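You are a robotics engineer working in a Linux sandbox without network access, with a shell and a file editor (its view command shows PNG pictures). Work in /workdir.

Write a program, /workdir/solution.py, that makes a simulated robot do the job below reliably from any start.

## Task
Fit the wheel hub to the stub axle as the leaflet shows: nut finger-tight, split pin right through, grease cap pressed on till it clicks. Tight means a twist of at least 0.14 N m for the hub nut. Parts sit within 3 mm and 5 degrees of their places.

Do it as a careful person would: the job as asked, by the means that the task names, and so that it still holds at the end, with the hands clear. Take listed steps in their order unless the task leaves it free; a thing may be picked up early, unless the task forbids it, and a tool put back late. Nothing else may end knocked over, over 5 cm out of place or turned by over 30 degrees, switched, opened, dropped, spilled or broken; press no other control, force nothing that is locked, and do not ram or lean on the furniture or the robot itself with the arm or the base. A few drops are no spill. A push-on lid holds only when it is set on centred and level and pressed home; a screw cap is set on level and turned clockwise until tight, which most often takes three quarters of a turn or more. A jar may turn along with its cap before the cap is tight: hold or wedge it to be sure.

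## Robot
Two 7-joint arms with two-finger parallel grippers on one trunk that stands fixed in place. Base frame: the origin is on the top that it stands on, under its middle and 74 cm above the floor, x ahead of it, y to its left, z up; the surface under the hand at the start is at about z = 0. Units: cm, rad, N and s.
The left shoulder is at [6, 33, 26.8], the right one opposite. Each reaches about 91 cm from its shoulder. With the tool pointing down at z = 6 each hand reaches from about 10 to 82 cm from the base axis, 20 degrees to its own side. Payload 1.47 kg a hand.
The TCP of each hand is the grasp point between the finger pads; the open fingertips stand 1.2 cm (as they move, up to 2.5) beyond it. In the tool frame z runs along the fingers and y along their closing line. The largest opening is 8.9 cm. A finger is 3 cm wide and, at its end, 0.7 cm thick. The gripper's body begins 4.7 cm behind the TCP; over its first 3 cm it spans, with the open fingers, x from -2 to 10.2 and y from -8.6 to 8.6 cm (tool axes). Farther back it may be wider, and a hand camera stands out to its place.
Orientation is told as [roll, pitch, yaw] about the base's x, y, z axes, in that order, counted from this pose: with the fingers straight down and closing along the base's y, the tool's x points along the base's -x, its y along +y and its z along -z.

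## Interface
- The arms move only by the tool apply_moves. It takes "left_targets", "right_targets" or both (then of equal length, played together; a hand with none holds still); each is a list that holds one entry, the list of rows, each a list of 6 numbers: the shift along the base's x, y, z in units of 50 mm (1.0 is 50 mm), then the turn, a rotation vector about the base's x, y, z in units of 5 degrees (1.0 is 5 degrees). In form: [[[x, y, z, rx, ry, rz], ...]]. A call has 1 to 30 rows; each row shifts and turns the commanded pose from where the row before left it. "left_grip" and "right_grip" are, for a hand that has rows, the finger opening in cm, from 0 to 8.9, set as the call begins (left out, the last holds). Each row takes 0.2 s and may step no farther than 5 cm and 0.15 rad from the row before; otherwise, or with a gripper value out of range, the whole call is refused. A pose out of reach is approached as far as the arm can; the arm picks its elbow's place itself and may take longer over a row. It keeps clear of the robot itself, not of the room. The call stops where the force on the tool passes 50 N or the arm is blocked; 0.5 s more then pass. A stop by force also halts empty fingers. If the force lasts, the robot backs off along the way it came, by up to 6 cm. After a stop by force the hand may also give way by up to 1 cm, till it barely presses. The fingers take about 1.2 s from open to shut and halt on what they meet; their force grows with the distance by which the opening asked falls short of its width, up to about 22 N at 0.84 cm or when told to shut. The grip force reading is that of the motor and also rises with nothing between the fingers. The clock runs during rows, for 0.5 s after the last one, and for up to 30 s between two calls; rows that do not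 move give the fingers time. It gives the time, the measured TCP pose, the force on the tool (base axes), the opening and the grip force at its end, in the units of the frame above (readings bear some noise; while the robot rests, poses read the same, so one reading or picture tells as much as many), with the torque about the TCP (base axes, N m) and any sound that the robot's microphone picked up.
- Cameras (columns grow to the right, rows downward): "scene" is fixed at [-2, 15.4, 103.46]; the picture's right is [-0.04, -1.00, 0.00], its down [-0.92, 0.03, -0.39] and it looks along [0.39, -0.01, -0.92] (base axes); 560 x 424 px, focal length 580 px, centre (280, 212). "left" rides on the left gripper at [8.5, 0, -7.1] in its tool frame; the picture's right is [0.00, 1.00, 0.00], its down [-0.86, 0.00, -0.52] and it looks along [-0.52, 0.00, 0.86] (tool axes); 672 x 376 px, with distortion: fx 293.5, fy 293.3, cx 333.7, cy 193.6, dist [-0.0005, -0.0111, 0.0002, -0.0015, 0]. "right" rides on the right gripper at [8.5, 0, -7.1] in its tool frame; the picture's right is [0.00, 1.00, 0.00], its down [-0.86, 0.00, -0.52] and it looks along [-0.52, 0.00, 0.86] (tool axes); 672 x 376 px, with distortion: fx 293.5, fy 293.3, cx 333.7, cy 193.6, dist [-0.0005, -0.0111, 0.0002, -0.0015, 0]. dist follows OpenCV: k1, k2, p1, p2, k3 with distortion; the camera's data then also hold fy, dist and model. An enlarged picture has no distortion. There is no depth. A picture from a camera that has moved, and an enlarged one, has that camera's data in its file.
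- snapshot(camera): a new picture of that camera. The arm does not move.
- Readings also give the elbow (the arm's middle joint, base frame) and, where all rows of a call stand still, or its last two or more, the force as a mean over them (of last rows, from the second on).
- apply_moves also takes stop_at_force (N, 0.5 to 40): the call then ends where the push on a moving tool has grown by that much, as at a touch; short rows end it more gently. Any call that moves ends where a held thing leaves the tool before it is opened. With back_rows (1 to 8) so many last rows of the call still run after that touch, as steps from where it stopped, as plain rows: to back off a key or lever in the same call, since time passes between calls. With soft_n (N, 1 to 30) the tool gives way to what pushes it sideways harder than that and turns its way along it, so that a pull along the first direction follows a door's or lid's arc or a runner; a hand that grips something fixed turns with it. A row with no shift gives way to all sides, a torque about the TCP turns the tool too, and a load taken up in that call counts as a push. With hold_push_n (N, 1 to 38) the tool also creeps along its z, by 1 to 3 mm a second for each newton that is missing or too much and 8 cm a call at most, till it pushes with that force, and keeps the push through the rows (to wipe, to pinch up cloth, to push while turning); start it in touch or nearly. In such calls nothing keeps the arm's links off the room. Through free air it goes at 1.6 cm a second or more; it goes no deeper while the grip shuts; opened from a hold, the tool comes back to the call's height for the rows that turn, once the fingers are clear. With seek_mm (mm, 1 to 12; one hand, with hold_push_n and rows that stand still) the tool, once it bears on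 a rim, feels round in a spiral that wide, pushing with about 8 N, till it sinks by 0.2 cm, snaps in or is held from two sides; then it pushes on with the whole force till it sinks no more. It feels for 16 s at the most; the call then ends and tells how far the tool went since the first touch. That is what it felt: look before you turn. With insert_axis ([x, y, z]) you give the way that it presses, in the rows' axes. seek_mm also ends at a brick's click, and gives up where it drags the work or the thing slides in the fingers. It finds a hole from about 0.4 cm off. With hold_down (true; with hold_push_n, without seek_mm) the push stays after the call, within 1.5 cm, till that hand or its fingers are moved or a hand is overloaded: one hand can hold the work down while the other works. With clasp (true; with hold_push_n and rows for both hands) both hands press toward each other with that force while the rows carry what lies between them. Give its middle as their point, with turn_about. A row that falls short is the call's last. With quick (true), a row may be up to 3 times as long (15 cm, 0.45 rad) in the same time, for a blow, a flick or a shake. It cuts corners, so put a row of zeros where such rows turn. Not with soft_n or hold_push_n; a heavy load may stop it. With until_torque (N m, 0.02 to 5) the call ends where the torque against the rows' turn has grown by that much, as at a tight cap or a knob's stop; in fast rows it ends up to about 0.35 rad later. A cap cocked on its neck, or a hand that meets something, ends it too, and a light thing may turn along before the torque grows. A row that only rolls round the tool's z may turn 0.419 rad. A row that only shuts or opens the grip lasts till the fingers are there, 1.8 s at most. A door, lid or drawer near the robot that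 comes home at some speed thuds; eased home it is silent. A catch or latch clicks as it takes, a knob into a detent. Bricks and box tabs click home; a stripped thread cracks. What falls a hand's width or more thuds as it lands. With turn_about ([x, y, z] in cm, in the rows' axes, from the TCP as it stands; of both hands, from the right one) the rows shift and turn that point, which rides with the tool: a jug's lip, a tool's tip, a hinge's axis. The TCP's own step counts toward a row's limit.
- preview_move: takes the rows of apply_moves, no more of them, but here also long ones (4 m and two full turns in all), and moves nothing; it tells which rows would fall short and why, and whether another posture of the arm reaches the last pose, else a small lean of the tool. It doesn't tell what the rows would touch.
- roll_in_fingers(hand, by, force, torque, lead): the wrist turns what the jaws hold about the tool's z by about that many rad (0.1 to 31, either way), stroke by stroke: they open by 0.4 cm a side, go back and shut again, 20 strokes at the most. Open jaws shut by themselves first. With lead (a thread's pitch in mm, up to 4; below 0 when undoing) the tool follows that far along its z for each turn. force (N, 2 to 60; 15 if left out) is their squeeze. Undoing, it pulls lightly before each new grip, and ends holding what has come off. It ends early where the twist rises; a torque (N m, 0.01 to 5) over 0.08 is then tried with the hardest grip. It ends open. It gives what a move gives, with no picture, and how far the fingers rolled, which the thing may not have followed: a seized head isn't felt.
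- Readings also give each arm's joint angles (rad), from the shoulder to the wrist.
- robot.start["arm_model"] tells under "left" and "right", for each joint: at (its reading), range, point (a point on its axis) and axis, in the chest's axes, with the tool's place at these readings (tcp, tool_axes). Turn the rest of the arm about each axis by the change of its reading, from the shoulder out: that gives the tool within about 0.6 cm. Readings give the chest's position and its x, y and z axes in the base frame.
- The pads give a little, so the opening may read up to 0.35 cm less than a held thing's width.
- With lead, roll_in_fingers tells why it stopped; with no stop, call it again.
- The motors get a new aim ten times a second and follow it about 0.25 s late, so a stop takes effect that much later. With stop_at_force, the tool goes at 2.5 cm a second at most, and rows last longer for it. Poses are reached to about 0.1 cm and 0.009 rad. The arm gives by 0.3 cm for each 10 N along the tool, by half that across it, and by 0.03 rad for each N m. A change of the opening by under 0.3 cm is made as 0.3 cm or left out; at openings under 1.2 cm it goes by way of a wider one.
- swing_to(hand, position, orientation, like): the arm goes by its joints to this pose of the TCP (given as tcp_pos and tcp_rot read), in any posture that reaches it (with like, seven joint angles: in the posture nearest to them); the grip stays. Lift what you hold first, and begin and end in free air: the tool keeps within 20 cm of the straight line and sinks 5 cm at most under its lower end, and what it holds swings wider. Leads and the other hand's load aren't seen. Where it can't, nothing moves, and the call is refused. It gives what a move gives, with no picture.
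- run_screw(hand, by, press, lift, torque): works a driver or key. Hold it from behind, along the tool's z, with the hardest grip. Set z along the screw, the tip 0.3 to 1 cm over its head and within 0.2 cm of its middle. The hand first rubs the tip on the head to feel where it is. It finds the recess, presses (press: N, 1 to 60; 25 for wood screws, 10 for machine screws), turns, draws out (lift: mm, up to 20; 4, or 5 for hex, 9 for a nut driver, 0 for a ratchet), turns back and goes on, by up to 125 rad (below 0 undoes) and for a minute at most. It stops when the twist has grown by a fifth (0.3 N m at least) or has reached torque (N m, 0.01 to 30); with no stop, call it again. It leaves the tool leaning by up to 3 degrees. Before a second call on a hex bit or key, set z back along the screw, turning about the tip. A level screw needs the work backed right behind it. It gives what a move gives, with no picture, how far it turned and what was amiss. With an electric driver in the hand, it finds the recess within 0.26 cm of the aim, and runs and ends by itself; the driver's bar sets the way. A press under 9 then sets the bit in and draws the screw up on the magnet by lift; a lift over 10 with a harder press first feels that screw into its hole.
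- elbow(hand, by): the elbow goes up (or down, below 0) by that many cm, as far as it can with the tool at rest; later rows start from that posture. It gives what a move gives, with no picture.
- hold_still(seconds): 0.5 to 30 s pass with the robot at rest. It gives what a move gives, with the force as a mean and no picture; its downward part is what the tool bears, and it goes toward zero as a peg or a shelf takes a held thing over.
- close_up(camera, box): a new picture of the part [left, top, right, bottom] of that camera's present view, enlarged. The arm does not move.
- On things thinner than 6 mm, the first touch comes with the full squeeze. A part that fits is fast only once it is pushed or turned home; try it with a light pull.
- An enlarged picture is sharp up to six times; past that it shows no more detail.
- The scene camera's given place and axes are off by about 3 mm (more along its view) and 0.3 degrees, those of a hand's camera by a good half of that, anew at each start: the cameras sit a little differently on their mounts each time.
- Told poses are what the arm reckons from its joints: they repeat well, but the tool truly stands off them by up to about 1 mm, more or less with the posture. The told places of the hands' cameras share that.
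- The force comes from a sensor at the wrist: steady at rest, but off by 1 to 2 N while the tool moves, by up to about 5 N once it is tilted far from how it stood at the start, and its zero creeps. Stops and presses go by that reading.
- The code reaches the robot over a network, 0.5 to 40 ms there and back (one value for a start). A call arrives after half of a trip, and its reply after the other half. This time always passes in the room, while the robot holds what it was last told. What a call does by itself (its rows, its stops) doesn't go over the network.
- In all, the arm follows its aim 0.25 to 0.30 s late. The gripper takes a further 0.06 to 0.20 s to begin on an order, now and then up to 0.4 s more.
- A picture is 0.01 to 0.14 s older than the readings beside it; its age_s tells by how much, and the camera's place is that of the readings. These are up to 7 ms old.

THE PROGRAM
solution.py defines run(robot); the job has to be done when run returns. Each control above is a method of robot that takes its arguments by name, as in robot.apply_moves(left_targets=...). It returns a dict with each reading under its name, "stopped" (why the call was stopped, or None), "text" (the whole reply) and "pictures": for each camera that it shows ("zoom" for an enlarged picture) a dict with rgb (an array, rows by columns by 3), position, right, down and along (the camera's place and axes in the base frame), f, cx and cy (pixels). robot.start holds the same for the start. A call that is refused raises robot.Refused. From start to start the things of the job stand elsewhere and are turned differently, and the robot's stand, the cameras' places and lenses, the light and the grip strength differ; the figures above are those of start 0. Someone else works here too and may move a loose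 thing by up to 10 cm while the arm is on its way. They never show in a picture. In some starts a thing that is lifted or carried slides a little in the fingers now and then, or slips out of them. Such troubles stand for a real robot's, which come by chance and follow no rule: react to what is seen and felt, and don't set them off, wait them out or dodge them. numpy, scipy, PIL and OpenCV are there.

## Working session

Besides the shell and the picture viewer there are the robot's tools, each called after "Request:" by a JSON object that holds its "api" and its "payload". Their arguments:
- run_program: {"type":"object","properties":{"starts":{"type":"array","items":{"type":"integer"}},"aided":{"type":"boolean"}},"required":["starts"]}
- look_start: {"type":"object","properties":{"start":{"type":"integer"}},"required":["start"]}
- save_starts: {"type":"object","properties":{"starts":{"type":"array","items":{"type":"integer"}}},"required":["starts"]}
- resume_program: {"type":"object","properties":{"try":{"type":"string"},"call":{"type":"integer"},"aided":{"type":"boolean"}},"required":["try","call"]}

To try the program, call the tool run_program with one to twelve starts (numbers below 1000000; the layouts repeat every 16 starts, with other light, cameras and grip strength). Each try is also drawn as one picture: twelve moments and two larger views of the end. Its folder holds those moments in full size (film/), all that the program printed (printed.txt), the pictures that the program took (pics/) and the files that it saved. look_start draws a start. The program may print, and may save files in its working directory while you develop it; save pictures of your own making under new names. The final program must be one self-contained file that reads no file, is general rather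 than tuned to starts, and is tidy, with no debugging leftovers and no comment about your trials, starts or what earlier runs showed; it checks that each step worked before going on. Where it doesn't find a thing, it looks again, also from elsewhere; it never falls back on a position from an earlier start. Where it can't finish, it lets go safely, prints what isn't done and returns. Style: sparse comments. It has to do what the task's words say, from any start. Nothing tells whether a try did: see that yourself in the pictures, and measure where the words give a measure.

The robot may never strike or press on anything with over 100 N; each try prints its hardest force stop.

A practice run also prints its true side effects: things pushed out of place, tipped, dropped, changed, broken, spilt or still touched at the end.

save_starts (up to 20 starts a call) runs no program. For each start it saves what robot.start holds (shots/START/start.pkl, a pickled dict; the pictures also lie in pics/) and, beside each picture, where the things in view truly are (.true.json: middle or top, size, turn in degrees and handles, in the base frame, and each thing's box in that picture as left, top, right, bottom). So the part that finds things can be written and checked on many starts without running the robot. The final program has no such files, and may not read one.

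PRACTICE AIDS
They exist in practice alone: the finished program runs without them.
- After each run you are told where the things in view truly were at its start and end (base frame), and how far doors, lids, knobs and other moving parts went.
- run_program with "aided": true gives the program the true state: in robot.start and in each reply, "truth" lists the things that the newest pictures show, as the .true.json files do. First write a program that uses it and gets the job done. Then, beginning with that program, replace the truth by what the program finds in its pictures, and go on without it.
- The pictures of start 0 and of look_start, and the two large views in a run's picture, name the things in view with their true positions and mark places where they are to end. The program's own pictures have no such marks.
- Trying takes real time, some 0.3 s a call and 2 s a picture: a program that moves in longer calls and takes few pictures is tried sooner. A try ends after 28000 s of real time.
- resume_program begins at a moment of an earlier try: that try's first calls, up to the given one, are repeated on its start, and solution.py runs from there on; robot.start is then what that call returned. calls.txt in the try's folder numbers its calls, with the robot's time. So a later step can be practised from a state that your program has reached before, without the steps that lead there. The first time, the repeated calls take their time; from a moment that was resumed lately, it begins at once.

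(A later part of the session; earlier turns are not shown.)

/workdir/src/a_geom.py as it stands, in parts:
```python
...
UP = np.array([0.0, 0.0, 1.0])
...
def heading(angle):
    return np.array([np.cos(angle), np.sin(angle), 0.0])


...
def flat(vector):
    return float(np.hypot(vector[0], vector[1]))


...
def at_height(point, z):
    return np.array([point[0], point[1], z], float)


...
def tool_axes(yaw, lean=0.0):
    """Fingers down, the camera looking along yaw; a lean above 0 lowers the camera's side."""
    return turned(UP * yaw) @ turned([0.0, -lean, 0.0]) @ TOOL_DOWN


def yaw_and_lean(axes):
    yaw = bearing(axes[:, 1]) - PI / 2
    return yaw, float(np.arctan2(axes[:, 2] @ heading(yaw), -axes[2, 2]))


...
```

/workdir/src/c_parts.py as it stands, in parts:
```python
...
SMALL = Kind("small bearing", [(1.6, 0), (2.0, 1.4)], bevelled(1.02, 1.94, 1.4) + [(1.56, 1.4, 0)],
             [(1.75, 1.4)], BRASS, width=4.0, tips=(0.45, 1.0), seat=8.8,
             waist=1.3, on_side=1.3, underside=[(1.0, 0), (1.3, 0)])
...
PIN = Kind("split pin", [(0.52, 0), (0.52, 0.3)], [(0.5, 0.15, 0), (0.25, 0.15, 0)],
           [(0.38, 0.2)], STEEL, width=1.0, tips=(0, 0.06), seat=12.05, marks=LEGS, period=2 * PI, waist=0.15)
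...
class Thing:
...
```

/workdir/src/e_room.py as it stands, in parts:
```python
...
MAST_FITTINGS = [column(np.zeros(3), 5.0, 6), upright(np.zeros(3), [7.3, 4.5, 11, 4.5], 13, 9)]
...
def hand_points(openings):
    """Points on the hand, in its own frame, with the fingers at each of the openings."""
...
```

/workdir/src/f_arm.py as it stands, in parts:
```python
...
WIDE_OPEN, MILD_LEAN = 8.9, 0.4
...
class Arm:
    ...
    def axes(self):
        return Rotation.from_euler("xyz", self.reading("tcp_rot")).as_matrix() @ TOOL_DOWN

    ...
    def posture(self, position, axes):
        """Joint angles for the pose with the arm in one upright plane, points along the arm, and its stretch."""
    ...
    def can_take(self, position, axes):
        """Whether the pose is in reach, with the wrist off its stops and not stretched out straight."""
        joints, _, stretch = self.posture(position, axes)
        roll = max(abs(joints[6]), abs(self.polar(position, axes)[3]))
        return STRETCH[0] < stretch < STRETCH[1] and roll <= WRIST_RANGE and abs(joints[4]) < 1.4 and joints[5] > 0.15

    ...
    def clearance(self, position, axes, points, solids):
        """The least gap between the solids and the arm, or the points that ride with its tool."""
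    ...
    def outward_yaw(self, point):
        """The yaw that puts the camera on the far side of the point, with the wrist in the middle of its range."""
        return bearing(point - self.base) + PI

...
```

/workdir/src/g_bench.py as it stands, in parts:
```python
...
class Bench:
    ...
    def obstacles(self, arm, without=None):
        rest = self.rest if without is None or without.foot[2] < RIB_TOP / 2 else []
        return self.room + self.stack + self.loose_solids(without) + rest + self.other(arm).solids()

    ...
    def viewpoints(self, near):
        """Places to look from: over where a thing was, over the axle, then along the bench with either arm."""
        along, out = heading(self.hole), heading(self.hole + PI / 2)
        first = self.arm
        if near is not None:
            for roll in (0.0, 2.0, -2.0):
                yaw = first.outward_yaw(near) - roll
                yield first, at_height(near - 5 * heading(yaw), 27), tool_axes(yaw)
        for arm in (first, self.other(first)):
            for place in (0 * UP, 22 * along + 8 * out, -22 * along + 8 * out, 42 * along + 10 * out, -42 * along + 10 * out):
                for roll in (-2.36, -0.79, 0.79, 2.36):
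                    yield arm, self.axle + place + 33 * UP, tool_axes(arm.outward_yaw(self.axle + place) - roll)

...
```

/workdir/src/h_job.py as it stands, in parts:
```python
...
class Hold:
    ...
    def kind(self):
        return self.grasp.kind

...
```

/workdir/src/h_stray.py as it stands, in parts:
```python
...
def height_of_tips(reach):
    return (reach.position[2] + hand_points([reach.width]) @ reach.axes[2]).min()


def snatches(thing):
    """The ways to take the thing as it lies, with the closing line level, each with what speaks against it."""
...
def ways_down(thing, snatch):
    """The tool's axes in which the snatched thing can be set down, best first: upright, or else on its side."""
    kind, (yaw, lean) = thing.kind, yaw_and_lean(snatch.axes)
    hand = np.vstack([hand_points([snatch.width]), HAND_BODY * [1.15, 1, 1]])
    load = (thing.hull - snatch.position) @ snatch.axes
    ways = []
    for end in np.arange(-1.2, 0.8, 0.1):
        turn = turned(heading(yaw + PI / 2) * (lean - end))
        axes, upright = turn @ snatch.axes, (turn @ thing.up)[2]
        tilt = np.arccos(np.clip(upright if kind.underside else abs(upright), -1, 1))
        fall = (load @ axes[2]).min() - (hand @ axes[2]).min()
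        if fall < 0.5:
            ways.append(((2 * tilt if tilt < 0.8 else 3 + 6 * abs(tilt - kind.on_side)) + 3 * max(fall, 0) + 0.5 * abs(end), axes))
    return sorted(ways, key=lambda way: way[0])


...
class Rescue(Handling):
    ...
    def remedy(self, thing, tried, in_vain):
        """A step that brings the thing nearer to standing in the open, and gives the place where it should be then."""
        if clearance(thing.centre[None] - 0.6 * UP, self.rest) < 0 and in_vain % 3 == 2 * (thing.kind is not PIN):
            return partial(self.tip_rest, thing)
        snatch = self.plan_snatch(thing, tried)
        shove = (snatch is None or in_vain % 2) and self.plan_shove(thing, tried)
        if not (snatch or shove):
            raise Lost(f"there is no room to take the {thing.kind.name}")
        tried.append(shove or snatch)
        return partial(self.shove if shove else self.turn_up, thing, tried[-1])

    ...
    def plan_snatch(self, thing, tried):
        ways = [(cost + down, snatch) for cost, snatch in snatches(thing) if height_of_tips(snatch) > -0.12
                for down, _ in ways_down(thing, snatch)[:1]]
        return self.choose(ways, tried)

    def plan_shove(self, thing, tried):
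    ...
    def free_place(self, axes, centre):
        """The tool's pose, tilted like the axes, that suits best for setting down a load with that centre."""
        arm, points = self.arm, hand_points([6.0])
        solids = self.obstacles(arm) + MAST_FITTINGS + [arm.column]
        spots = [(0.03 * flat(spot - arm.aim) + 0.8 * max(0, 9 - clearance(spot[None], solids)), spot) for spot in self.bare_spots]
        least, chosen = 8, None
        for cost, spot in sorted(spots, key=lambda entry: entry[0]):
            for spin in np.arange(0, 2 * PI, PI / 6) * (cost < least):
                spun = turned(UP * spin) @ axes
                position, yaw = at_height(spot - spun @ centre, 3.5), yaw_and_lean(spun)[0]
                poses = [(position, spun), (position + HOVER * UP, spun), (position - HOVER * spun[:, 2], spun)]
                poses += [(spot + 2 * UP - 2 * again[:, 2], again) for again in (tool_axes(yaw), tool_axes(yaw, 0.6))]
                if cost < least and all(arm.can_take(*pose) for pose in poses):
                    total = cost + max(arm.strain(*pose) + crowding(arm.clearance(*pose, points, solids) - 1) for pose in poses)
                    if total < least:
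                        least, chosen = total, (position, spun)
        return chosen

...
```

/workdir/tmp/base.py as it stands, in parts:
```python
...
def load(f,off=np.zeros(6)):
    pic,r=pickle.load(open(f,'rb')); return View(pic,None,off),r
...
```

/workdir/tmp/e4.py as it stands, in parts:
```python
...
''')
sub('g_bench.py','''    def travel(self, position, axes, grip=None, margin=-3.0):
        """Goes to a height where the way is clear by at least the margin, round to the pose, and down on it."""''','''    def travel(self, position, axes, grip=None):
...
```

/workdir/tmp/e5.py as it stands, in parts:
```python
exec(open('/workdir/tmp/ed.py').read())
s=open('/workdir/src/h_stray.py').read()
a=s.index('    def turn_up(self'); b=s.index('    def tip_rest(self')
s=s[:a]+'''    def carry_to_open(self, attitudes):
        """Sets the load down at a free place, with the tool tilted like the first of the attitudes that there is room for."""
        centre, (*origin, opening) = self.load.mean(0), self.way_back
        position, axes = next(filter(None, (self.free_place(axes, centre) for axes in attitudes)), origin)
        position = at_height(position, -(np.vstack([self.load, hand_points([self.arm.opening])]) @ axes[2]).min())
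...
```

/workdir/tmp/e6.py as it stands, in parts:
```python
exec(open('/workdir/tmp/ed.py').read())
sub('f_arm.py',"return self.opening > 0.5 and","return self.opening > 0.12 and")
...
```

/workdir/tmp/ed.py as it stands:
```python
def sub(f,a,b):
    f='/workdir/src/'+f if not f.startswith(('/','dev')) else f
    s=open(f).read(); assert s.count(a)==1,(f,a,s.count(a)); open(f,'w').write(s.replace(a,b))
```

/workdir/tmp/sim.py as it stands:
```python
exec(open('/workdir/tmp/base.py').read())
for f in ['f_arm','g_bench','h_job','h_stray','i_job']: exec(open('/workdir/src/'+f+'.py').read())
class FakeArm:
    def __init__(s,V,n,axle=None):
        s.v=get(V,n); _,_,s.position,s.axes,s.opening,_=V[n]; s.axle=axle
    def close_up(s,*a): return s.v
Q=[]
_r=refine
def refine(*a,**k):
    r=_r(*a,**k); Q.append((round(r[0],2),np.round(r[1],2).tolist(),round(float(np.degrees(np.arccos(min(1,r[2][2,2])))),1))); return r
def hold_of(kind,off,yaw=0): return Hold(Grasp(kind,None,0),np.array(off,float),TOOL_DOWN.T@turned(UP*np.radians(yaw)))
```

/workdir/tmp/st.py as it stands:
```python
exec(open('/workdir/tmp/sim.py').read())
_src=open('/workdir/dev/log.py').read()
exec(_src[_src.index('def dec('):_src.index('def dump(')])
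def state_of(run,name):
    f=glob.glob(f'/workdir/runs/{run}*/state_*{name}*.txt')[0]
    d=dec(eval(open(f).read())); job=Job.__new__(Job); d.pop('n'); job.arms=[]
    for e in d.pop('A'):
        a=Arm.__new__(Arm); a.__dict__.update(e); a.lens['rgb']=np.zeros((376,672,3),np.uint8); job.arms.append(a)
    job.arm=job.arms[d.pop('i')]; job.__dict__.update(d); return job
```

View /workdir/tmp/m.png

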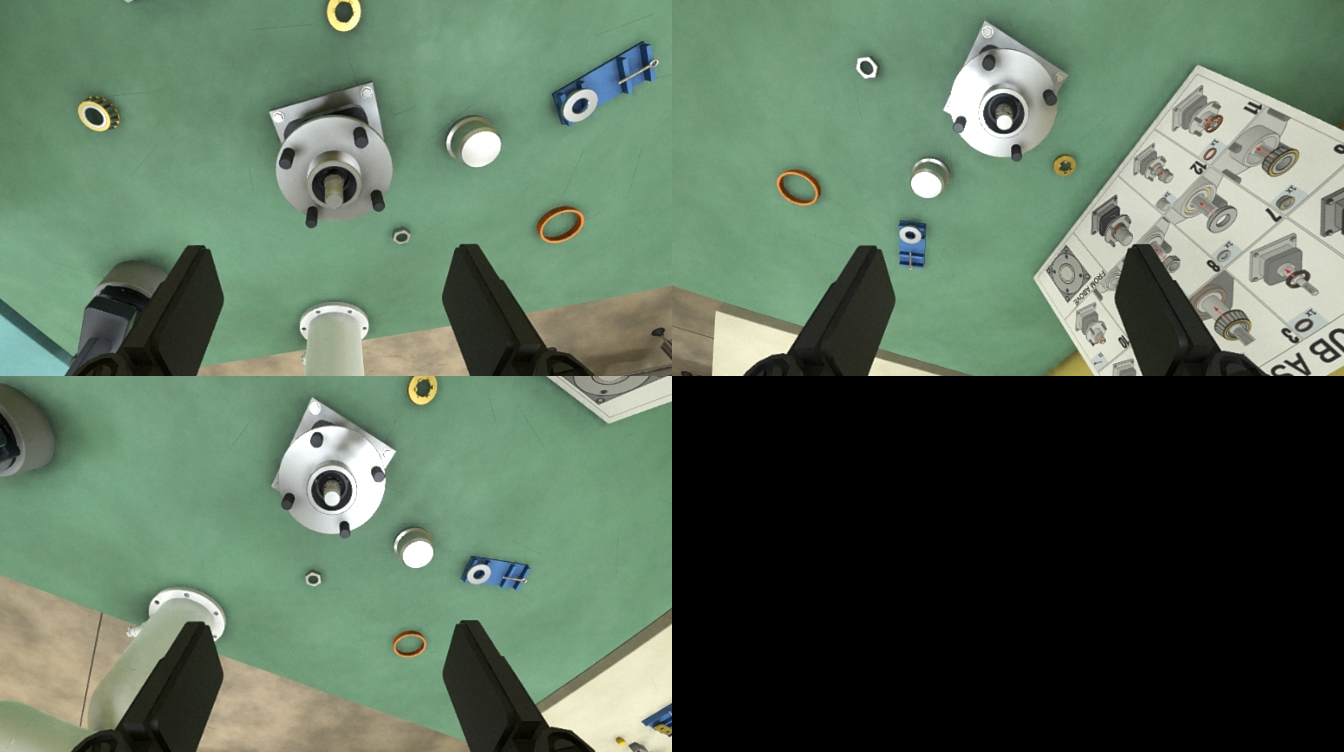

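```bash
cd /workdir && cat tmp/base.py; ls runs/052_start91/pics | grep png | tr '\n' ' ' | cut -c1-1500; echo; grep -n "snapshot" runs/052_start91/calls.txt | head -12 | tr '\n' ';'; for n in 233 274 313; do python3 -c "
import json;d=json.load(open('runs/052_start91/pics/${n}_right.json'));print(d['position'])"; done
```

```text
import sys,pickle,glob,json,time
for f in ['a_geom','b_view','c_parts','d_find','d_stray']: exec(open('/workdir/src/'+f+'.py').read())
np.set_printoptions(precision=3,suppress=True,linewidth=160)
def pose(r,h='right'): return np.array(r[h+'_tcp_pos']),Rotation.from_euler('xyz',r[h+'_tcp_rot']).as_matrix()@TOOL_DOWN
def load(f,off=np.zeros(6)):
    pic,r=pickle.load(open(f,'rb')); return View(pic,None,off),r
def view_of(d,bench=None):
    v=View.__new__(View); v.__dict__.update(d); v.smoothed={}
    v.bench=bench_tint(v.rgb) if bench is None else bench
    v.sort_colours(v.bench)
    return v
def views_of(f): return [view_of(d) for d in pickle.load(open(f,'rb'))]
def truth(s):
    T={}
    for f in glob.glob(f'/workdir/shots/{s}/pics/*.true.json'):
        for t in json.load(open(f))['things']: T[t['name']]=t
    return T
def park(s): return views_of(f'/workdir/runs/02{0 if s<12 else 1}_start{s}/park.pkl')
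def draw(im,v,o,origin,axes=np.eye(3),col=(255,0,0)):
    for p in v.project(origin+o.points@axes.T):
        if abs(p).max()<2000: cv2.circle(im,(int(round(p[0])),int(round(p[1]))),0,col,-1)
    return im
def save(name,ims,n=2,sc=1):
    ims=[cv2.resize(i if i.ndim==3 else np.dstack([i]*3),None,fx=sc,fy=sc,interpolation=cv2.INTER_AREA if sc<1 else cv2.INTER_CUBIC) for i in ims]
    w=max(i.shape[1] for i in ims); h=max(i.shape[0] for i in ims)
    W=np.zeros((h*((len(ims)+n-1)//n),w*n,3),np.uint8)
    for k,i in enumerate(ims): W[k//n*h:k//n*h+i.shape[0],k%n*w:k%n*w+i.shape[1]]=i
    cv2.imwrite('/workdir/tmp/'+name+'.png',W[...,::-1])
ALL=pickle.load(open('/workdir/tmp/truth.pkl','rb'))
def surveys():
    for f in sorted(glob.glob('/workdir/runs/02[34]_*/survey.pkl')):
        S=pickle.load(open(f,'rb')); s=int(f.split('start')[1].split('/')[0])
        S['views']=[(n,view_of(d,S['bench'])) for n,d in S['views']]; yield s,S
NAMES={SEAL:'brown grease seal',LARGE:'large taper bearing',SPACER:'black bearing spacer',HUB:'wheel hub',SMALL:'small taper bearing',WASHER:'thrust washer',NUT:'hub nut',LOCK:'slotted nut lock',PIN:'split pin',RING:'orange centring ring',CAP:'grease cap'}
KIND={v:k for k,v in NAMES.items()}; SHORT={k:n for k,n in zip(ORDER,'seal large spacer hub small washer nut lock pin ring cap'.split())}

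from PIL import Image
for f in ['e_room']: exec(open('/workdir/src/'+f+'.py').read())
def run_views(run):
    """views of a logged run: list of (call no, view, tcp, axes, opening)"""
    d=glob.glob(f'/workdir/runs/{run}*')[0]
    V=pickle.load(open(d+'/views.pkl','rb')); fs=sorted(glob.glob(d+'/pics/*_zoom.png'),key=lambda f:int(f.split('/')[-1].split('_')[0]))
    out={}
    for (n,bench,p,ax,o,dd),f in zip(V,fs):
        out[n]=(f,bench,p,ax,o,dd)
    return out
def get(V,n):
    f,bench,p,ax,o,dd=V[n]; dd=dict(dd); dd['rgb']=np.array(Image.open(f).convert('RGB')); return view_of(dd,bench)
000_left.png 000_right.png 000_scene.png 004_left.png 005_right.png 006_zoom.png 012_zoom.png 017_zoom.png 021_zoom.png 025_zoom.png 029_zoom.png 032_zoom.png 043_right.png 044_zoom.png 045_zoom.png 046_zoom.png 047_zoom.png 048_zoom.png 049_zoom.png 052_right.png 053_zoom.png 057_right.png 058_zoom.png 059_zoom.png 063_right.png 064_zoom.png 069_right.png 070_zoom.png 071_zoom.png 077_zoom.png 092_zoom.png 099_zoom.png 104_zoom.png 115_zoom.png 126_zoom.png 129_zoom.png 141_right.png 145_zoom.png 151_zoom.png 157_zoom.png 162_zoom.png 173_zoom.png 180_zoom.png 185_zoom.png 197_zoom.png 199_zoom.png 201_zoom.png 209_zoom.png 215_zoom.png 230_zoom.png 233_right.png 238_zoom.png 240_zoom.png 242_zoom.png 248_zoom.png 251_zoom.png 253_zoom.png 274_right.png 278_zoom.png 281_zoom.png 285_zoom.png 290_zoom.png 294_zoom.png 296_zoom.png 300_zoom.png 305_zoom.png 309_zoom.png 313_right.png 316_zoom.png 320_zoom.png 322_zoom.png 328_zoom.png 333_zoom.png 337_zoom.png 341_zoom.png 346_zoom.png 351_zoom.png 355_zoom.png 358_zoom.png 362_zoom.png 368_right.png 375_zoom.png 377_zoom.png 380_zoom.png 395_right.png 400_zoom.png 404_zoom.png 406_zoom.png 409_zoom.png 412_zoom.png 414_zoom.png 418_right.png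 423_zoom.png 426_zoom.png 429_zoom.png 432_zoom.png 435_zoom.png 437_zoom.png 443_zoom.png 447_zoom.png 449_zoom.png 452_zoom.png 457_zoom.png 459_zoom.png 464_zoom.png 467_zoom.png 469_zoom.png 473_right.png 480_zoom.png 483_zoom.png 485_zoom.png 505_right.png 509_zoom.png 512_zoom.png 5

3:3 5.2 s snapshot;4:4 5.3 s snapshot;35:35 52.0 s snapshot;43:43 59.8 s snapshot;47:47 65.0 s snapshot;52:52 70.7 s snapshot;57:57 82.5 s snapshot;117:117 173.5 s snapshot;200:200 298.9 s snapshot;236:236 414.2 s snapshot;273:273 476.9 s snapshot;323:323 624.3 s snapshot;[48.68, -8.8, 34.06]
[28.67, -13.33, 40.18]
[39.14, -7.28, 40.2]
```

```bash
cd /workdir && cat > tmp/a.py <<'E'
exec(open('/workdir/tmp/st.py').read())
j=state_of('052_start91','smallbearing')
near=np.array([26.92,9.69,0.99]); pts=hand_points([WIDE_OPEN])
print([ (a.side,a.position,a.home) for a in j.arms])
for arm,p,ax in list(j.viewpoints(near))[:3]:
    so=j.obstacles(arm)
    print(arm.side,p,arm.can_take(p,ax),[round(arm.clearance(p,ax,pts,[s]),1) for s in so], arm.posture(p,ax)[0],arm.posture(p,ax)[2])
E
python3 tmp/a.py
```

```text
[('left', array([20.28, 12.53, 59.96]), array([20.242, 12.453, 60.   ])), ('right', array([ 36.84, -15.55,  19.06]), array([ 29.78 , -40.714,  60.   ]))]
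right [29.12 14.18 27.  ] True [np.float64(11.7), np.float64(8.0), np.float64(15.3), np.float64(22.6), np.float64(21.5), np.float64(24.0), np.float64(23.6), np.float64(23.1), np.float64(23.2), np.float64(23.8), np.float64(22.7), np.float64(20.1), np.float64(20.0), np.float64(22.6), np.float64(23.2), np.float64(24.4), np.float64(20.3), np.float64(24.1), np.float64(29.4), np.float64(31.3), np.float64(38.7), np.float64(39.7), np.float64(24.4), np.float64(33.4), np.float64(8.1), np.float64(-1.1)] [ 1.115  0.164  0.     1.719 -0.     1.258  0.   ] 51.377454300694865
right [30.087  5.821 27.   ] True [np.float64(14.4), np.float64(10.3), np.float64(23.0), np.float64(22.6), np.float64(21.5), np.float64(18.1), np.float64(18.4), np.float64(20.8), np.float64(19.3), np.float64(17.9), np.float64(16.8), np.float64(17.5), np.float64(15.3), np.float64(16.4), np.float64(22.5), np.float64(21.0), np.float64(20.3), np.float64(24.1), np.float64(29.6), np.float64(30.3), np.float64(30.3), np.float64(30.3), np.float64(24.4), np.float64(30.3), np.float64(17.1), np.float64(-0.2)] [ 1.015 -0.067  0.     1.994  0.     1.214  1.9  ] 45.50364851673051
right [21.922  9.822 27.   ] True [np.float64(9.0), np.float64(14.7), np.float64(27.7), np.float64(22.6), np.float64(21.5), np.float64(21.7), np.float64(20.6), np.float64(21.5), np.float64(21.2), np.float64(21.4), np.float64(20.3), np.float64(18.6), np.float64(18.4), np.float64(20.0), np.float64(25.0), np.float64(24.1), np.float64(20.3), np.float64(27.5), np.float64(30.1), np.float64(30.1), np.float64(30.1), np.float64(30.1), np.float64(24.4), np.float64(30.1), np.float64(7.4), np.float64(-0.9)] [ 1.215 -0.067  0.     1.994  0.     1.214 -1.9  ] 45.503648516730514
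```

```bash
cd /workdir && python3 - <<'E'
exec(open('tmp/ed.py').read())
sub('h_stray.py',"""        solids = self.obstacles(arm) + MAST_FITTINGS + [arm.column]
        spots = [(0.03 * flat(spot - arm.aim) + 0.8 * max(0, 9 - clearance(spot[None], solids)), spot) for spot in self.bare_spots]
""","""        solids = self.obstacles(arm) + MAST_FITTINGS
        spots = [(0.03 * flat(spot - arm.aim) + 0.8 * max(0, 9 - clearance(spot[None], solids + [arm.column])), spot)
                 for spot in self.bare_spots]
""")
sub('g_bench.py',"""            for roll in (0.0, 2.0, -2.0):
                yaw = first.outward_yaw(near) - roll
                yield first, at_height(near - 5 * heading(yaw), 27), tool_axes(yaw)""","""            for height, roll in product((27, 19), (0.0, 2.0, -2.0)):
                yaw = first.outward_yaw(near) - roll
                yield first, at_height(near - 0.18 * height * heading(yaw), height), tool_axes(yaw)""")
E
cat > tmp/a.py <<'E'
exec(open('/workdir/tmp/st.py').read())
j=state_of('052_start91','smallbearing'); del j.loose[SMALL]
for tilt in (180,172):
    th=Thing(SMALL,np.array([26.82,9.67,1.4 if tilt==180 else 1.51]),0,0.5,np.radians(tilt)*heading(0.5))
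    W=[(cost+down,cost,down,sn,ax) for cost,sn in snatches(th) if height_of_tips(sn)>-0.12 for down,ax in ways_down(th,sn)[:1]]
    seen=set()
    for t,c,d,sn,ax in sorted(W,key=lambda w:w[0]):
        key=(round(yaw_and_lean(sn.axes)[1],1),round(sn.width,1))
        if key in seen: continue
        seen.add(key); print(tilt,key,f'{t:.1f} {c:.1f} {d:.1f} end {yaw_and_lean(ax)[1]:.2f} tips {height_of_tips(sn):.2f}', sn.axes.T@(sn.position-th.centre))
    t0=time.time(); sn=j.plan_snatch(th,[]); print('chosen',np.round(yaw_and_lean(sn.axes),2),sn.width,time.time()-t0)
    j.load=(th.hull-sn.position)@sn.axes; j.arm.aim=sn.position+7*UP
    for c,ax in ways_down(th,sn)[:4]:
        t0=time.time(); r=j.free_place(ax,j.load.mean(0)); print(f'{c:.1f} {yaw_and_lean(ax)[1]:.2f}',r and (r[0],np.round(yaw_and_lean(r[1]),2)),time.time()-t0)
E
python3 tmp/a.py
```

```text
180 (0.0, np.float64(3.9)) 10.7 2.7 8.0 end -1.10 tips 0.12 [ 0.     0.    -1.835]
180 (0.3, np.float64(3.9)) 10.7 3.7 7.0 end -1.10 tips -0.02 [-0.873 -0.    -1.854]
180 (0.7, 0.8) 11.4 6.0 5.4 end -0.90 tips 0.68 [-1.265  1.292 -2.617]
180 (-0.7, 0.8) 12.4 6.0 6.4 end 0.71 tips 0.68 [ 1.265  1.292 -2.617]
180 (-0.3, np.float64(3.9)) 12.6 3.7 8.9 end 0.60 tips -0.02 [ 0.873 -0.    -1.854]
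chosen [0.76 0.  ] 3.942857142857143 0.4127061367034912
8.0 -1.10 (array([23.569,  3.54 ,  3.5  ]), array([-0.29, -1.1 ])) 1.390373706817627
8.5 -1.00 (array([23.481,  3.565,  3.5  ]), array([-0.29, -1.  ])) 1.4717707633972168
9.1 -0.90 (array([27.379,  3.595,  3.5  ]), array([-0.29, -0.9 ])) 1.4789206981658936
9.6 -0.80 (array([27.263,  3.629,  3.5  ]), array([-0.29, -0.8 ])) 0.3432314395904541
172 (0.0, np.float64(3.9)) 8.2 1.0 7.2 end -1.10 tips -0.01 [ 0.084 -0.    -1.59 ]
172 (0.3, np.float64(3.9)) 9.9 3.7 6.2 end -1.10 tips 0.10 [-0.795 -0.    -1.884]
172 (0.7, 0.8) 10.9 6.0 4.9 end -0.81 tips 0.80 [-1.265  1.292 -2.617]
172 (-0.3, np.float64(3.9)) 11.7 3.7 8.0 end 0.70 tips 0.10 [ 0.795  0.    -1.884]
172 (-0.7, 0.8) 11.8 6.0 5.8 end 0.71 tips 0.80 [ 1.265  1.292 -2.617]
chosen [-4.21  0.  ] 3.942857142857143 0.4691433906555176
7.2 -1.10 (array([ 29.282, -49.178,   3.5  ]), array([-2.12, -1.1 ])) 1.648611307144165
7.7 -1.00 (array([ 29.327, -49.104,   3.5  ]), array([-2.12, -1.  ])) 1.8148469924926758
8.3 -0.90 (array([23.02 ,  3.379,  3.5  ]), array([-0.55, -0.9 ])) 1.7178943157196045
8.8 -0.80 (array([30.925,  3.437,  3.5  ]), array([-0.55, -0.8 ])) 1.7083163261413574
```

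```bash
cd /workdir && python3 - <<'E'
exec(open('tmp/ed.py').read())
sub('h_stray.py',"""            ways.append(((2 * tilt if tilt < 0.8 else 3 + 6 * abs(tilt - kind.on_side)) + 3 * max(fall, 0) + 0.5 * abs(end), axes))
""","""            cost = 2 * tilt if tilt < 0.8 else 3 + 6 * abs(tilt - kind.on_side) + 25 * max(0, tilt - kind.on_side - 0.45)
            ways.append((cost + 3 * max(fall, 0) + 0.5 * abs(end), axes))
""")
sub('h_stray.py',"""        shove = (snatch is None or in_vain % 2) and self.plan_shove(thing, tried)
""","""        awkward = thing.kind is PIN or clearance(thing.hull, self.obstacles(self.arm)) < 4
        shove = (snatch is None or awkward and in_vain % 2) and self.plan_shove(thing, tried)
""")
E
python3 tmp/a.py | grep chosen; dev/rl 052_start94 0 1800 170 | head -90
```

```text
chosen [-0.55  0.3 ] 3.942857142857143 0.3940286636352539
chosen [-4.21  0.  ] 3.942857142857143 0.5017006397247314
 43.9 #32 [33.95,19.87,15.45] F [-0.2,-0.1,1.2] ['st 10: touch']
 47.7 calibrate left [33.94 19.85 0.] 45.1 [-0.22 -0.01 0.12 0.08 -0.1 -0.02]
 52.2 note #37<wheel hub [52.83 27.44 0.02] 41.4 q0.64>
 52.2 note #38<large bearing [67.69 36.12 0.01] -0.0 q0.82>
 52.2 note #39<hub nut [10.42 12.65 0.01] 39.2 q0.99>
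 52.2 note #40<thrust washer [20.19 12.18 1.3] -0.0 q0.80>
 52.2 note #40<split pin [14.38 6.98 1.3] 39.9 q0.46>
 52.2 note #41<nut lock [39.4 14.51 0.01] 6.4 q0.59>
 52.2 note #42<grease cap [32.85 8.43 0.02] -0.0 q0.81>
 60.4 note #45<small bearing [25.92 46.16 -0.01] 0.0 q0.91>
 60.4 note #46<grease seal [21.54 26.3 0.02] -0.0 q0.86>
 66.3 note #50<bearing spacer [45.18 34.31 0.01] -0.0 q0.84>
 119.4 note #83<centring ring [19.48 -19.42 -0.01] 0.0 q0.63>
 137.4 #94 [21.98,26.34,2.11] F [0.2,-0.2,0.1] ['st 15: touch']
 145.2 pick -> <hold [0.02 0. 2.82] pitch -11.4 yaw 0.1> p[23.52 26.33 9.98] F[0.3 0.1 -0.2] o4.08 g2.5
 170.9 #103 [22.05,26.32,2.68] F [0.3,-0.3,0.2] ['st 7: touch']
 176.5 set_down #105 at [22.02 26.32 2.77] [-180. 11.46]
 176.5 carry_to_open -> [21.48 26.32 0.35] #105
 205.3 track_down -> <grease seal [21.44 26.35 0.03] -1.4 q0.83 t1> #125 TRUE [21.5,26.3,0.4] z[0.0,0.7] yaw -39.0 tilt 0
 219.2 #132 [21.71,26.0,2.12] F [0.1,-0.6,-0.3] ['st 14: touch']
 226.9 pick -> <hold [0.02 -0. 2.87] pitch -11.4 yaw 0.0> p[22.59 24.69 10.] F[-0.1 -0.8 -0.9] o4.08 g2.6
 252.1 #141 [21.79,25.87,2.78] F [-0.3,-0.9,-0.6] ['st 7: touch']
 258.0 set_down #143 at [21.76 25.9 2.83] [-235. 11.46]
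 258.0 carry_to_open -> [21.45 26.35 0.36] #143
 285.6 track_down -> <grease seal [21.42 26.38 0.01] -53.1 q0.83 t1> #161 TRUE [21.4,26.4,0.4] z[0.0,0.7] yaw -38.0 tilt 0
 299.9 #167 [21.43,26.53,2.22] F [-0.4,-0.9,0.4] ['st 15: touch']
 307.7 pick -> <hold [0.8 -0. 2.65] pitch -17.2 yaw -0.0> p[22.17 24.26 9.96] F[-0.3 -1.3 -0.9] o4.08 g2.7
 319.2 lower foot [0.03 0. 5.64] p[34. 19.83 8.42] F[0.1 -0.8 -0.4] o5.6 g27.6
 322.3 fit ======== grease seal #181
 338.8 pick -> <hold [-1.68 -1.76 3.24] pitch 37.1 yaw -0.4> p[63.79 38.63 9.31] F[0.8 1.3 0.] o0.76 g28.2
 348.7 lower foot [-0.05 -0.03 12.21] p[32.44 19.79 16.12] F[1.6 1.2 0.6] o0.76 g27.9
 361.9 #208 [34.0,19.88,12.34] F [0.0,-0.2,1.0] ['st 7: touch']
 365.3 press_down #209
 371.4 #214 [33.98,19.85,12.33] F [0.4,-0.5,1.1] ['st 8: touch']
 375.0 press_down #215
 381.2 #220 [33.97,19.87,12.3] F [0.3,-0.3,0.7] ['st 7: touch']
 384.7 press_down #221
 386.0 !! slide_on : the large bearing does not sit in its place p[33.96 19.86 19.04] F[-0.1 -0.3 -0.2] o5.96 g0.1
 399.3 press_down #231
 400.6 fit ======== large bearing #233
 415.5 pick -> <hold [0.01 0. 2.96] pitch -0.1 yaw 0.2> p[45.15 34.32 10.09] F[0.3 -0.5 -0.2] o3.4 g28.0
 422.2 #252 [33.9,19.84,9.49] F [0.2,-0.1,0.9] ['st 26: touch']
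 428.1 lower foot [0.01 -0.03 6.49] p[33.9 19.84 9.49] F[0.2 -0.1 0.9] o3.4 g27.8
 431.0 fit ======== bearing spacer #255
 444.1 pick -> <hold [0.02 -0. 5.72] pitch 0.0 yaw -179.9> p[53.02 27.46 12.7] F[0.8 -0.3 -8.4] o5.2 g27.4
 459.8 #275 [33.92,19.85,10.83] F [0.5,-0.4,-8.5] ['st 1: touch']
 460.8 lower foot [0.04 0.01 5.06] p[33.92 19.85 10.83] F[0.5 -0.4 -8.5] o5.2 g27.9
 464.0 fit ======== wheel hub #278
 478.7 pick -> <hold [0.01 -0. 2.89] pitch 0.1 yaw -0.0> p[25.94 46.21 10.] F[0.7 -0.1 -0.5] o4.08 g26.8
 491.3 lower foot [-0.06 -0.03 10.06] p[33.86 19.82 12.97] F[0.4 -0.4 -0.6] o4.08 g27.2
 494.0 fit ======== small bearing #300
 508.7 pick -> <hold [-0.05 0. 2.59] pitch 0.0 yaw -0.2> p[20.17 12.12 10.87] F[0.7 -0.7 -0.4] o3.56 g27.2
 518.6 lower foot [-0.02 -0.01 10.31] p[33.95 19.8 12.92] F[0.9 -0.5 0.2] o3.56 g27.2
 521.3 fit ======== thrust washer #321
 536.1 pick -> <hold [0.05 0. 2.79] pitch -5.8 yaw -60.1> p[10.57 11.78 9.81] F[0.1 -0.5 0.] o2.4 g28.1
 543.6 #339 [34.2,19.8,14.44] F [1.2,-0.9,0.7] ['st 9: touch']
 546.0 lower foot [0.06 0.02 11.65] p[34.2 19.8 14.44] F[1.2 -0.9 0.7] o2.4 g28.0
 633.0 #382 [34.0,19.88,13.73] F [1.0,-0.2,0.1] ['st 8: the torque grew by the amount asked']
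 646.6 fit ======== hub nut #393
 669.9 pick -> <hold [-0.39 -0. 2.63] pitch 0.1 yaw -135.1> p[39.77 14.2 9.64] F[0.6 -0.3 -0.4] o3.28 g28.2
 675.6 #409 [34.33,19.85,13.67] F [0.4,-0.5,1.2] ['st 11: touch']
 678.5 lower foot [0.02 0.01 11.03] p[34.33 19.85 13.67] F[0.4 -0.5 1.2] o3.28 g28.0
 681.0 fit ======== nut lock #412
 689.9 #419 [13.45,6.25,3.82] F [0.5,-0.3,0.9] ['st 10: touch']
 696.0 pick -> <hold [1.29 -0. 2.54] pitch 0.0 yaw 180.0> p[13.42 6.33 10.82] F[0.7 -0.5 0.3] o0.96 g28.0
 698.4 #425 [29.09,15.12,18.93] F [1.0,-0.7,0.2] ['heard: thud']
 699.5 HACK DROP split pin way 3/7
 699.5 !! insert_pin : hack split pin p[29.09 15.12 18.93] F[1. -0.7 0.2] o2.04 g0.1
 703.6 pin_in_hole -0.39 #429A0.11[32.97 19.17 12.05]t0 B0.14[34.62 20.66 12.05]t15TRUE [24.4,14.3,0.2] z[0.0,0.3] yaw -8.0 tilt 180
 726.1 track_down -> <split pin [26.02 14.13 -0.05] 170.6 q0.75 t4> #443 TRUE [24.4,14.3,0.2] z[0.0,0.3] yaw -8.0 tilt 180
 726.1 plan_snatch -> <left [25.69 14.5 2.87] [5.58 17.19] w1.0 [0. 0.]> 
 744.7 #448 [25.82,14.61,2.85] F [-0.3,0.7,2.1] ['st 6: touch']
 748.8 !! turn_up : the split pin could not be lifted p[25.77 14.6 3.04] F[0.4 0.6 3.9] o0.0 g22.4
 750.5 #452 [25.68,14.7,8.34] F [-0.1,0.5,-0.6] ['st 3: LEFT']
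 751.4 !! travel : a part slipped out of the fingers p[25.68 14.7 8.34] F[-0.1 0.5 -0.6] o0.0 g22.8
 780.7 track_down -> <split pin [25.95 14.58 -0.24] 176.7 q0.82 t2> #470 TRUE [24.4,14.6,0.2] z[0.0,0.3] yaw -3.0 tilt 180
 793.1 #478 [26.81,14.48,3.2] F [0.8,0.1,0.8] ['st 4: touch']
 795.6 !! pick : the hand could not get at the split pin p[25.73 14.51 10.1] F[0.5 -0.2 0.8] o2.2 g0.0
 801.6 pin_in_hole 1.12 #484A0.04[32.98 18.9 12.05]t1 B0.10[31.93 18.26 12.05]t15TRUE [24.4,14.6,0.2] z[0.0,0.3] yaw -3.0 tilt 180
 822.4 track_down -> <split pin [26.01 14.53 -0.04] 177.0 q0.75 t2> #497 TRUE [24.4,14.6,0.2] z[0.0,0.3] yaw -3.0 tilt 180
 865.6 #526 [33.92,19.84,15.46] F [-0.2,-1.2,1.3] ['st 11: touch']
 869.6 calibrate right [33.92 19.82 0.01] 45.1 [0.03 0.02 -0.06 0.1 0.01 -0.]
 880.7 #535 [26.75,14.47,3.23] F [-0.1,-0.7,0.6] ['st 5: touch']
 883.3 !! pick : the hand could not get at the split pin p[25.65 14.54 10.19] F[-0.4 -0.7 0.5] o2.2 g0.1
 889.9 pin_in_hole -0.37 #542A0.10[32.93 19.13 12.06]t0 B0.13[34.6 20.62 12.06]t14TRUE [24.4,14.6,0.2] z[0.0,0.3] yaw -3.0 tilt 180
 909.0 tight way gap 0.3 start 4.0 right [20.01 11.83 19.] -> [15.5 11.25 19.]
 909.0 !! travel : the right arm was held up on its way p[19.91 11.8 18.98] F[-0.1 -0.7 0.4] o8.88 g0.1
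 937.2 track_down -> <split pin [25.96 14.54 -0.05] 176.2 q0.76 t11> #566 TRUE [24.4,14.6,0.2] z[0.0,0.3] yaw -3.0 tilt 180
 949.9 #572 [26.83,14.5,2.73] F [0.1,-0.2,1.2] ['st 9: touch']
 955.8 pick -> <hold [1.26 -0. 2.54] pitch -8.7 yaw 179.7> p[25.75 14.58 9.69] F[-0.4 -0.5 0.1] o0.96 g27.8
```

```bash
cd /workdir && dev/lg 052_start94 975 1800 200 | grep -v "note ->\|look_round\|fit_stray.* q0\.[01]" | head -70
```

```text
 975.3 insert_pin p[32.21 18.12 19.06] F[-0.2 -0.3 0.7] Mz0.02 o1.92 g0.0
 977.9 axle_in -> [33.92 19.82 0.01] from [33.92 19.82 0.01]
 977.9 pin_in_hole -> <split pin [32.8 18.65 12.06] 45.7 q0.69> 0.18 #593A0.57[32.8 18.66 12.06]t1 B0.69[32.8 18.65 12.06]t15TRUE [34.0,19.8,12.2] z[12.0,12.5] yaw -135.0 tilt 165
 989.1 push #601
 991.5 axle_in -> [33.91 19.84 0.01] from [33.92 19.82 0.01]
 991.5 pin_in_hole -> <split pin [32.86 18.76 12.06] 44.5 q0.71> 0.08 #605A0.71[32.86 18.76 12.06]t0 B0.68[32.87 18.75 12.06]t0TRUE [34.0,19.8,12.2] z[12.0,12.5] yaw -135.0 tilt 165
 991.5 fit ======== split pin #605
 991.5 state centring ring #605
 991.5 plan_grasp -> <right turn 225 lean 0.1 shift 0> 
1001.2 approach -> <centring ring [19.54 -19.58 0.12] -0.0 q0.96> <right turn 225 lean 0.1 shift 0> #609 TRUE [19.5,-19.7,0.5] z[0.0,1.0] yaw 62.0 tilt 0
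1011.2 pick -> <hold [0.01 -0. 2.43] pitch -5.8 yaw 0.1> p[20.22 -18.97 9.49] F[0. -0.3 0.8] Mz0.01 o5.88 g27.4
1016.6 measure_hold -> <hold [0.04 -0. 2.47] pitch -5.9 yaw 0.1> #619 A0.82[33.98 19.84 13.82]t0 B0.83[33.96 19.82 13.8]t0 o5.88 g27.3 was [0.01 -0. 2.43] TRUE [33.9,19.8,14.2] z[13.7,14.7] yaw 62.0 t
1021.7 lower foot [-0.05 -0.09 10.46] p[34.03 19.87 12.93] F[-0.4 -0.4 1.] Mz0.02 o5.88 g27.4
1024.2 axle_in -> [33.93 19.83 0.01] from [33.92 19.82 0.01]
1024.2 on_axle False #626 A0.22[33.93 19.88 9.77]t8 B0.40[33.87 19.74 10.03]t18 TRUE [33.8,19.6,10.3] z[8.7,12.0] yaw 61.0 tilt 22
1024.2 TROUBLE in slide_on : the centring ring does not sit in its place p[34.05 19.89 19.03] F[-0.1 -0.3 0.5] Mz0.0 o6.8 g0.0
1026.3 put_back #627
1026.3 axle_in -> [33.93 19.84 0.01] from [33.92 19.82 0.01]
1026.3 on_axle False #628 A0.23[33.92 19.98 9.86]t9 B0.37[33.86 19.75 10.05]t18 TRUE [33.8,19.6,10.3] z[8.7,12.0] yaw 61.0 tilt 22
1044.8 tight way gap 0.3 start 4.0 right [19.99 11.83 19.] -> [15.48 11.24 19.]
1044.8 TROUBLE in travel : the right arm was held up on its way p[19.96 11.79 18.97] F[-0.5 -0.6 0.8] Mz0.01 o8.88 g0.0
1201.7 tight way gap -0.2 start 2.5 right [12.72 9.88 33.] -> [12.72 9.88 33.]
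1201.7 TROUBLE in travel : the right arm was held up on its way p[12.75 9.91 32.96] F[-0.5 0. 0.9] Mz0.01 o8.88 g0.0
1201.7 tight way gap -0.2 start 2.5 right [12.72 9.88 33.] -> [12.72 9.88 33.]
1201.7 TROUBLE in travel : the right arm was held up on its way p[12.75 9.91 32.96] F[-0.5 0. 0.9] Mz0.01 o8.88 g0.0
1383.5 TROUBLE in track_down : the centring ring was not found p[56.51 56.63 32.95] F[0.7 0.5 0.5] Mz0.0 o8.88 g0.0
1385.4 put_back #821
1392.2 axle_in -> [33.95 19.84 0.] from [33.94 19.85 0.]
1392.2 on_axle -> <centring ring [33.9 19.75 9.94] -1.8 q0.91 t21> False #826 A0.45[33.84 19.75 9.51]t16 B0.91[33.9 19.75 9.94]t22 TRUE [33.8,19.6,10.3] z[8.7,12.0] yaw 61.0 tilt 22
1395.8 #829 [33.92,19.8,12.13] F [-0.2,-0.2,1.9] ['st 21: touch']
1402.0 press_down #830
1402.0 axle_in -> [33.98 19.85 0.] from [33.94 19.85 0.]
1402.0 on_axle -> <centring ring [33.91 19.76 9.89] -2.1 q0.90 t23> False #831 A0.42[33.87 19.77 9.49]t17 B0.90[33.91 19.76 9.89]t23 TRUE [33.8,19.6,10.3] z[8.6,12.0] yaw 61.0 tilt 23
1405.4 #834 [33.94,19.81,12.1] F [-0.1,-0.2,2.6] ['st 21: touch']
1411.7 press_down #835
1411.7 axle_in -> [33.97 19.83 0.] from [33.94 19.85 0.]
1411.7 on_axle -> <centring ring [33.89 19.74 9.88] -2.2 q0.88 t23> False #836 A0.40[33.84 19.76 9.45]t17 B0.88[33.89 19.74 9.88]t24 TRUE [33.8,19.6,10.3] z[8.6,12.0] yaw 62.0 tilt 24
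1415.1 #839 [33.93,19.8,12.08] F [0.2,-0.1,2.4] ['st 22: touch']
1421.5 press_down #840
1421.5 axle_in -> [33.97 19.82 0.] from [33.94 19.85 0.]
1421.5 on_axle -> <centring ring [33.99 19.75 9.87] -0.2 q0.63 t21> False #841 A0.36[33.83 19.75 9.43]t17 B0.63[33.99 19.75 9.87]t21 TRUE [33.8,19.5,10.3] z[8.6,12.0] yaw 62.0 tilt 24
1432.1 retake -> <hold [-0.02 0. 2.31] pitch -17.1 yaw -2.0> p[33.98 19.79 12.18] F[0.6 0. 1.1] Mz-0.01 o5.96 g27.0
1438.5 measure_hold -> <hold [-0. 0.01 2.31] pitch -17.1 yaw -2.0> #850 A0.42[33.91 19.93 13.81]t0 B0.44[33.57 20.24 13.66]t0 o5.96 g27.2 was [-0.02 0. 2.31] TRUE [33.9,20.1,14.3] z[13.5,15.0] yaw -28
1443.9 lower foot [-0.01 -0.02 10.38] p[34.75 19.71 12.54] F[0.6 -0.2 0.7] Mz-0.02 o5.96 g27.5
1446.5 axle_in -> [33.95 19.85 0.] from [33.94 19.85 0.]
1446.5 on_axle -> <centring ring [33.91 19.87 9.52] 0.1 q0.70 t6> False #857 A0.70[33.91 19.87 9.52]t6 B0.66[33.92 19.92 9.37]t7 TRUE [33.9,19.9,10.0] z[9.0,10.9] yaw -27.0 tilt 6
1458.8 press_down #861
1458.8 axle_in -> [33.96 19.84 0.] from [33.94 19.85 0.]
1458.8 on_axle -> <centring ring [33.93 19.92 8.17] -0.0 q0.57> True #862 A0.34[33.8 19.76 9.02]t8 B0.57[33.93 19.92 8.17]t0 TRUE [33.9,19.9,8.6] z[8.1,9.1] yaw -28.0 tilt 0
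1458.8 fit ======== centring ring #862
1458.8 state grease cap #862
1458.8 plan_grasp -> <left turn 100 lean 0 shift 0> 
1465.6 approach -> <grease cap [32.87 8.24 0.05] -0.0 q0.86> <left turn 100 lean 0 shift 0> #866 TRUE [32.8,8.3,1.9] z[0.0,3.9] yaw -87.0 tilt 0
1475.2 pick -> <hold [0.03 -0. 3.93] pitch 0.0 yaw -0.2> p[32.81 8.27 10.89] F[0.8 0.3 -0.2] Mz-0.01 o4.88 g27.6
1479.8 measure_hold -> <hold [0.14 0. 3.95] pitch -0.2 yaw -0.2> #877 A0.72[34.02 19.75 13.81]t0 B0.72[33.92 19.86 13.72]t0 o4.88 g27.2 was [0.03 -0. 3.93] TRUE [33.9,19.8,15.7] z[13.8,17.6] yaw -52.0
1481.5 #880 [33.86,19.91,15.42] F [-0.1,-0.2,1.0] ['st 11: touch']
1484.1 #881 [33.85,19.93,15.34] F [0.3,0.0,-0.1] ['st 3: touch']
1486.7 measure_hold -> <hold [0.11 -0.01 3.96] pitch -0.2 yaw -0.2> #883 A0.66[33.93 19.9 13.88]t0 B0.74[33.84 19.99 13.81]t1 o4.88 g27.3 was [0.14 0. 3.95] TRUE [33.8,20.0,15.8] z[13.8,17.8] yaw -52.
1489.0 #887 [33.88,19.85,13.79] F [0.4,0.2,0.9] ['st 15: touch']
1492.7 lower foot [0.05 -0.08 9.84] p[33.88 19.85 13.79] F[0.4 0.2 0.9] Mz0.02 o4.88 g27.1
1495.2 on_axle -> <grease cap [33.88 19.87 9.82] 0.0 q0.83> True #890 A0.29[34.04 19.75 10.36]t7 B0.83[33.88 19.87 9.82]t0 TRUE [33.8,19.9,11.8] z[9.8,13.7] yaw -52.0 tilt 0
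1498.4 #894 [34.06,19.72,15.98] F [-6.4,4.0,20.8] ['heard: snap']
1502.0 fit ======== grease cap #895
```

```bash
cd /workdir && for r in 68 96 99 95 97; do echo "== $r"; grep -n "TROUBLE\|HACK" runs/052_start$r/log.txt | cut -c1-130; done
```

```text
== 68
94: 431.6 HACK DROP thrust washer lift
95: 431.6 TROUBLE in slide_on : hack thrust washer p[ 58.43 -31.82  11.48] F[ 0.   0.1 -0.5] Mz0.0 o4.56 g0.0
141: 654.1 TROUBLE in slide_on : the nut lock does not sit in its place p[ 36.73 -15.49  19.  ] F[ 0.1  0.3 -0.3] Mz0.01 o4.21 g0.
== 96
74: 259.9 HACK DROP thrust washer lift
75: 259.9 TROUBLE in slide_on : hack thrust washer p[30.21 -6.71 11.47] F[-0.2  0.2  0. ] Mz0.0 o4.57 g0.1
84: 311.7 TROUBLE in travel : a part slipped out of the fingers p[30.07 -6.64 19.36] F[ 0.3 -0.2 -0.3] Mz0.0 o0.0 g21.0
93: 513.9 TROUBLE in travel : the left arm was held up on its way p[12.69  2.91 33.02] F[-0.1  0.1  0.2] Mz0.01 o8.89 g0.0
99: 620.6 TROUBLE in travel : the right arm was held up on its way p[ 45.05 -21.63  26.69] F[ 0.8  2.2 12.4] Mz0.05 o8.71 g0.0
107: 751.2 TROUBLE in travel : the right arm was held up on its way p[38.58 -9.29 25.03] F[0.1 0.3 0.4] Mz0.01 o8.89 g0.0
109: 751.2 TROUBLE in travel : the right arm was held up on its way p[38.58 -9.29 25.03] F[0.1 0.3 0.4] Mz0.01 o8.89 g0.0
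111: 751.2 TROUBLE in travel : the right arm was held up on its way p[38.58 -9.29 25.03] F[0.1 0.3 0.4] Mz0.01 o8.89 g0.0
113: 768.6 TROUBLE in travel : the right arm was held up on its way p[12.61  2.87 32.99] F[0.2 0.2 0.2] Mz0.01 o8.89 g0.0
117: 768.6 TROUBLE in recover : there is no room to take the thrust washer p[12.61  2.87 32.99] F[0.2 0.2 0.2] Mz0.01 o8.89 g0.0
132:1093.6 TROUBLE in travel : the right arm was held up on its way p[12.56  2.89 32.99] F[0.3 0.1 0.1] Mz0.01 o8.89 g0.2
134:1093.6 TROUBLE in travel : the right arm was held up on its way p[12.56  2.89 32.99] F[0.3 0.1 0.1] Mz0.01 o8.89 g0.2
136:1093.6 TROUBLE in travel : the right arm was held up on its way p[12.56  2.89 32.99] F[0.3 0.1 0.1] Mz0.01 o8.89 g0.2
138:1107.0 TROUBLE in travel : the right arm was held up on its way p[12.62  2.88 32.98] F[0.2 0.2 0.2] Mz0.0 o8.89 g0.0
145:1336.3 TROUBLE in turn_up : the thrust washer could not be lifted p[29.35 18.71  4.15] F[-0.2  1.1 -0.3] Mz-0.02 o0.0 g22.5
158:1610.4 TROUBLE in travel : the right arm was held up on its way p[12.59  2.9  33.02] F[0.2 0.3 0.1] Mz-0.01 o8.89 g0.0
160:1610.4 TROUBLE in travel : the right arm was held up on its way p[12.59  2.9  33.02] F[0.2 0.3 0.1] Mz-0.01 o8.89 g0.0
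162:1610.4 TROUBLE in travel : the right arm was held up on its way p[12.59  2.9  33.02] F[0.2 0.3 0.1] Mz-0.01 o8.89 g0.0
165:1635.3 TROUBLE in travel : the right arm was held up on its way p[12.6   2.9  33.02] F[0.  0.4 0.6] Mz0.01 o8.89 g0.1
== 99
52: 302.3 TROUBLE in travel : a part slipped out of the fingers p[33.07 48.91 20.45] F[-1.  -0.9  0.3] Mz0.06 o0.0 g20.2
69: 378.8 HACK DROP bearing spacer rise
70: 378.8 TROUBLE in slide_on : hack bearing spacer p[29.89 44.72 19.64] F[ 0.  -0.1 -0.1] Mz-0.03 o4.35 g0.1
100: 491.1 TROUBLE in pick : a part slipped out of the fingers p[19.74 61.11  9.99] F[ 0.2 -0.3 -0.1] Mz-0.01 o2.96 g0.6
168: 788.7 TROUBLE in check_hold : the split pin is not in the hand as it should be p[24.67 13.1  15.74] F[ 0.5 -0.7  0.8] Mz0.02 
188: 896.5 HACK DROP centring ring way 10/14
189: 896.5 TROUBLE in slide_on : hack centring ring p[24.99 23.07 19.21] F[ 0.3 -0.2  0.2] Mz-0.04 o6.92 g0.0
== 95
25: 103.5 TROUBLE in lower : a part slipped out of the fingers p[ 33.19 -11.99  14.73] F[-0.2  0.2  0. ] Mz-0.01 o3.96 g0.0
56: 205.0 TROUBLE in pick : a part slipped out of the fingers p[20.94  4.65 12.71] F[0.  0.  0.2] Mz0.0 o1.37 g1.6
92: 566.0 HACK DROP thrust washer lift
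93: 566.0 TROUBLE in slide_on : hack thrust washer p[ 53.93 -25.04  11.41] F[0.1 0.1 0.2] Mz0.01 o4.55 g0.0
135: 798.3 HACK DROP split pin rise
136: 798.3 TROUBLE in insert_pin : hack split pin p[ 58.62 -32.85  18.91] F[-0.2  0.3  0.2] Mz-0.01 o2.0 g0.0
== 97
22:  88.5 TROUBLE in pick : a part slipped out of the fingers p[ 11.18 -18.26   2.83] F[1.1 0.4 1.2] Mz0.0 o4.12 g2.6
31: 134.1 TROUBLE in pick : a part slipped out of the fingers p[ 10.89 -18.82   2.83] F[-0.4  0.5  2.1] Mz0.0 o4.09 g2.7
137: 597.2 TROUBLE in pick : the fingers missed the centring ring p[ 39.32 -38.29   9.27] F[0.3 0.2 0.2] Mz0.0 o7.4 g0.0
146: 641.8 HACK DROP centring ring way 2/7
147: 641.8 TROUBLE in slide_on : hack centring ring p[ 33.92 -22.32  19.2 ] F[0.5 0.1 0.3] Mz0.01 o6.88 g0.0
```

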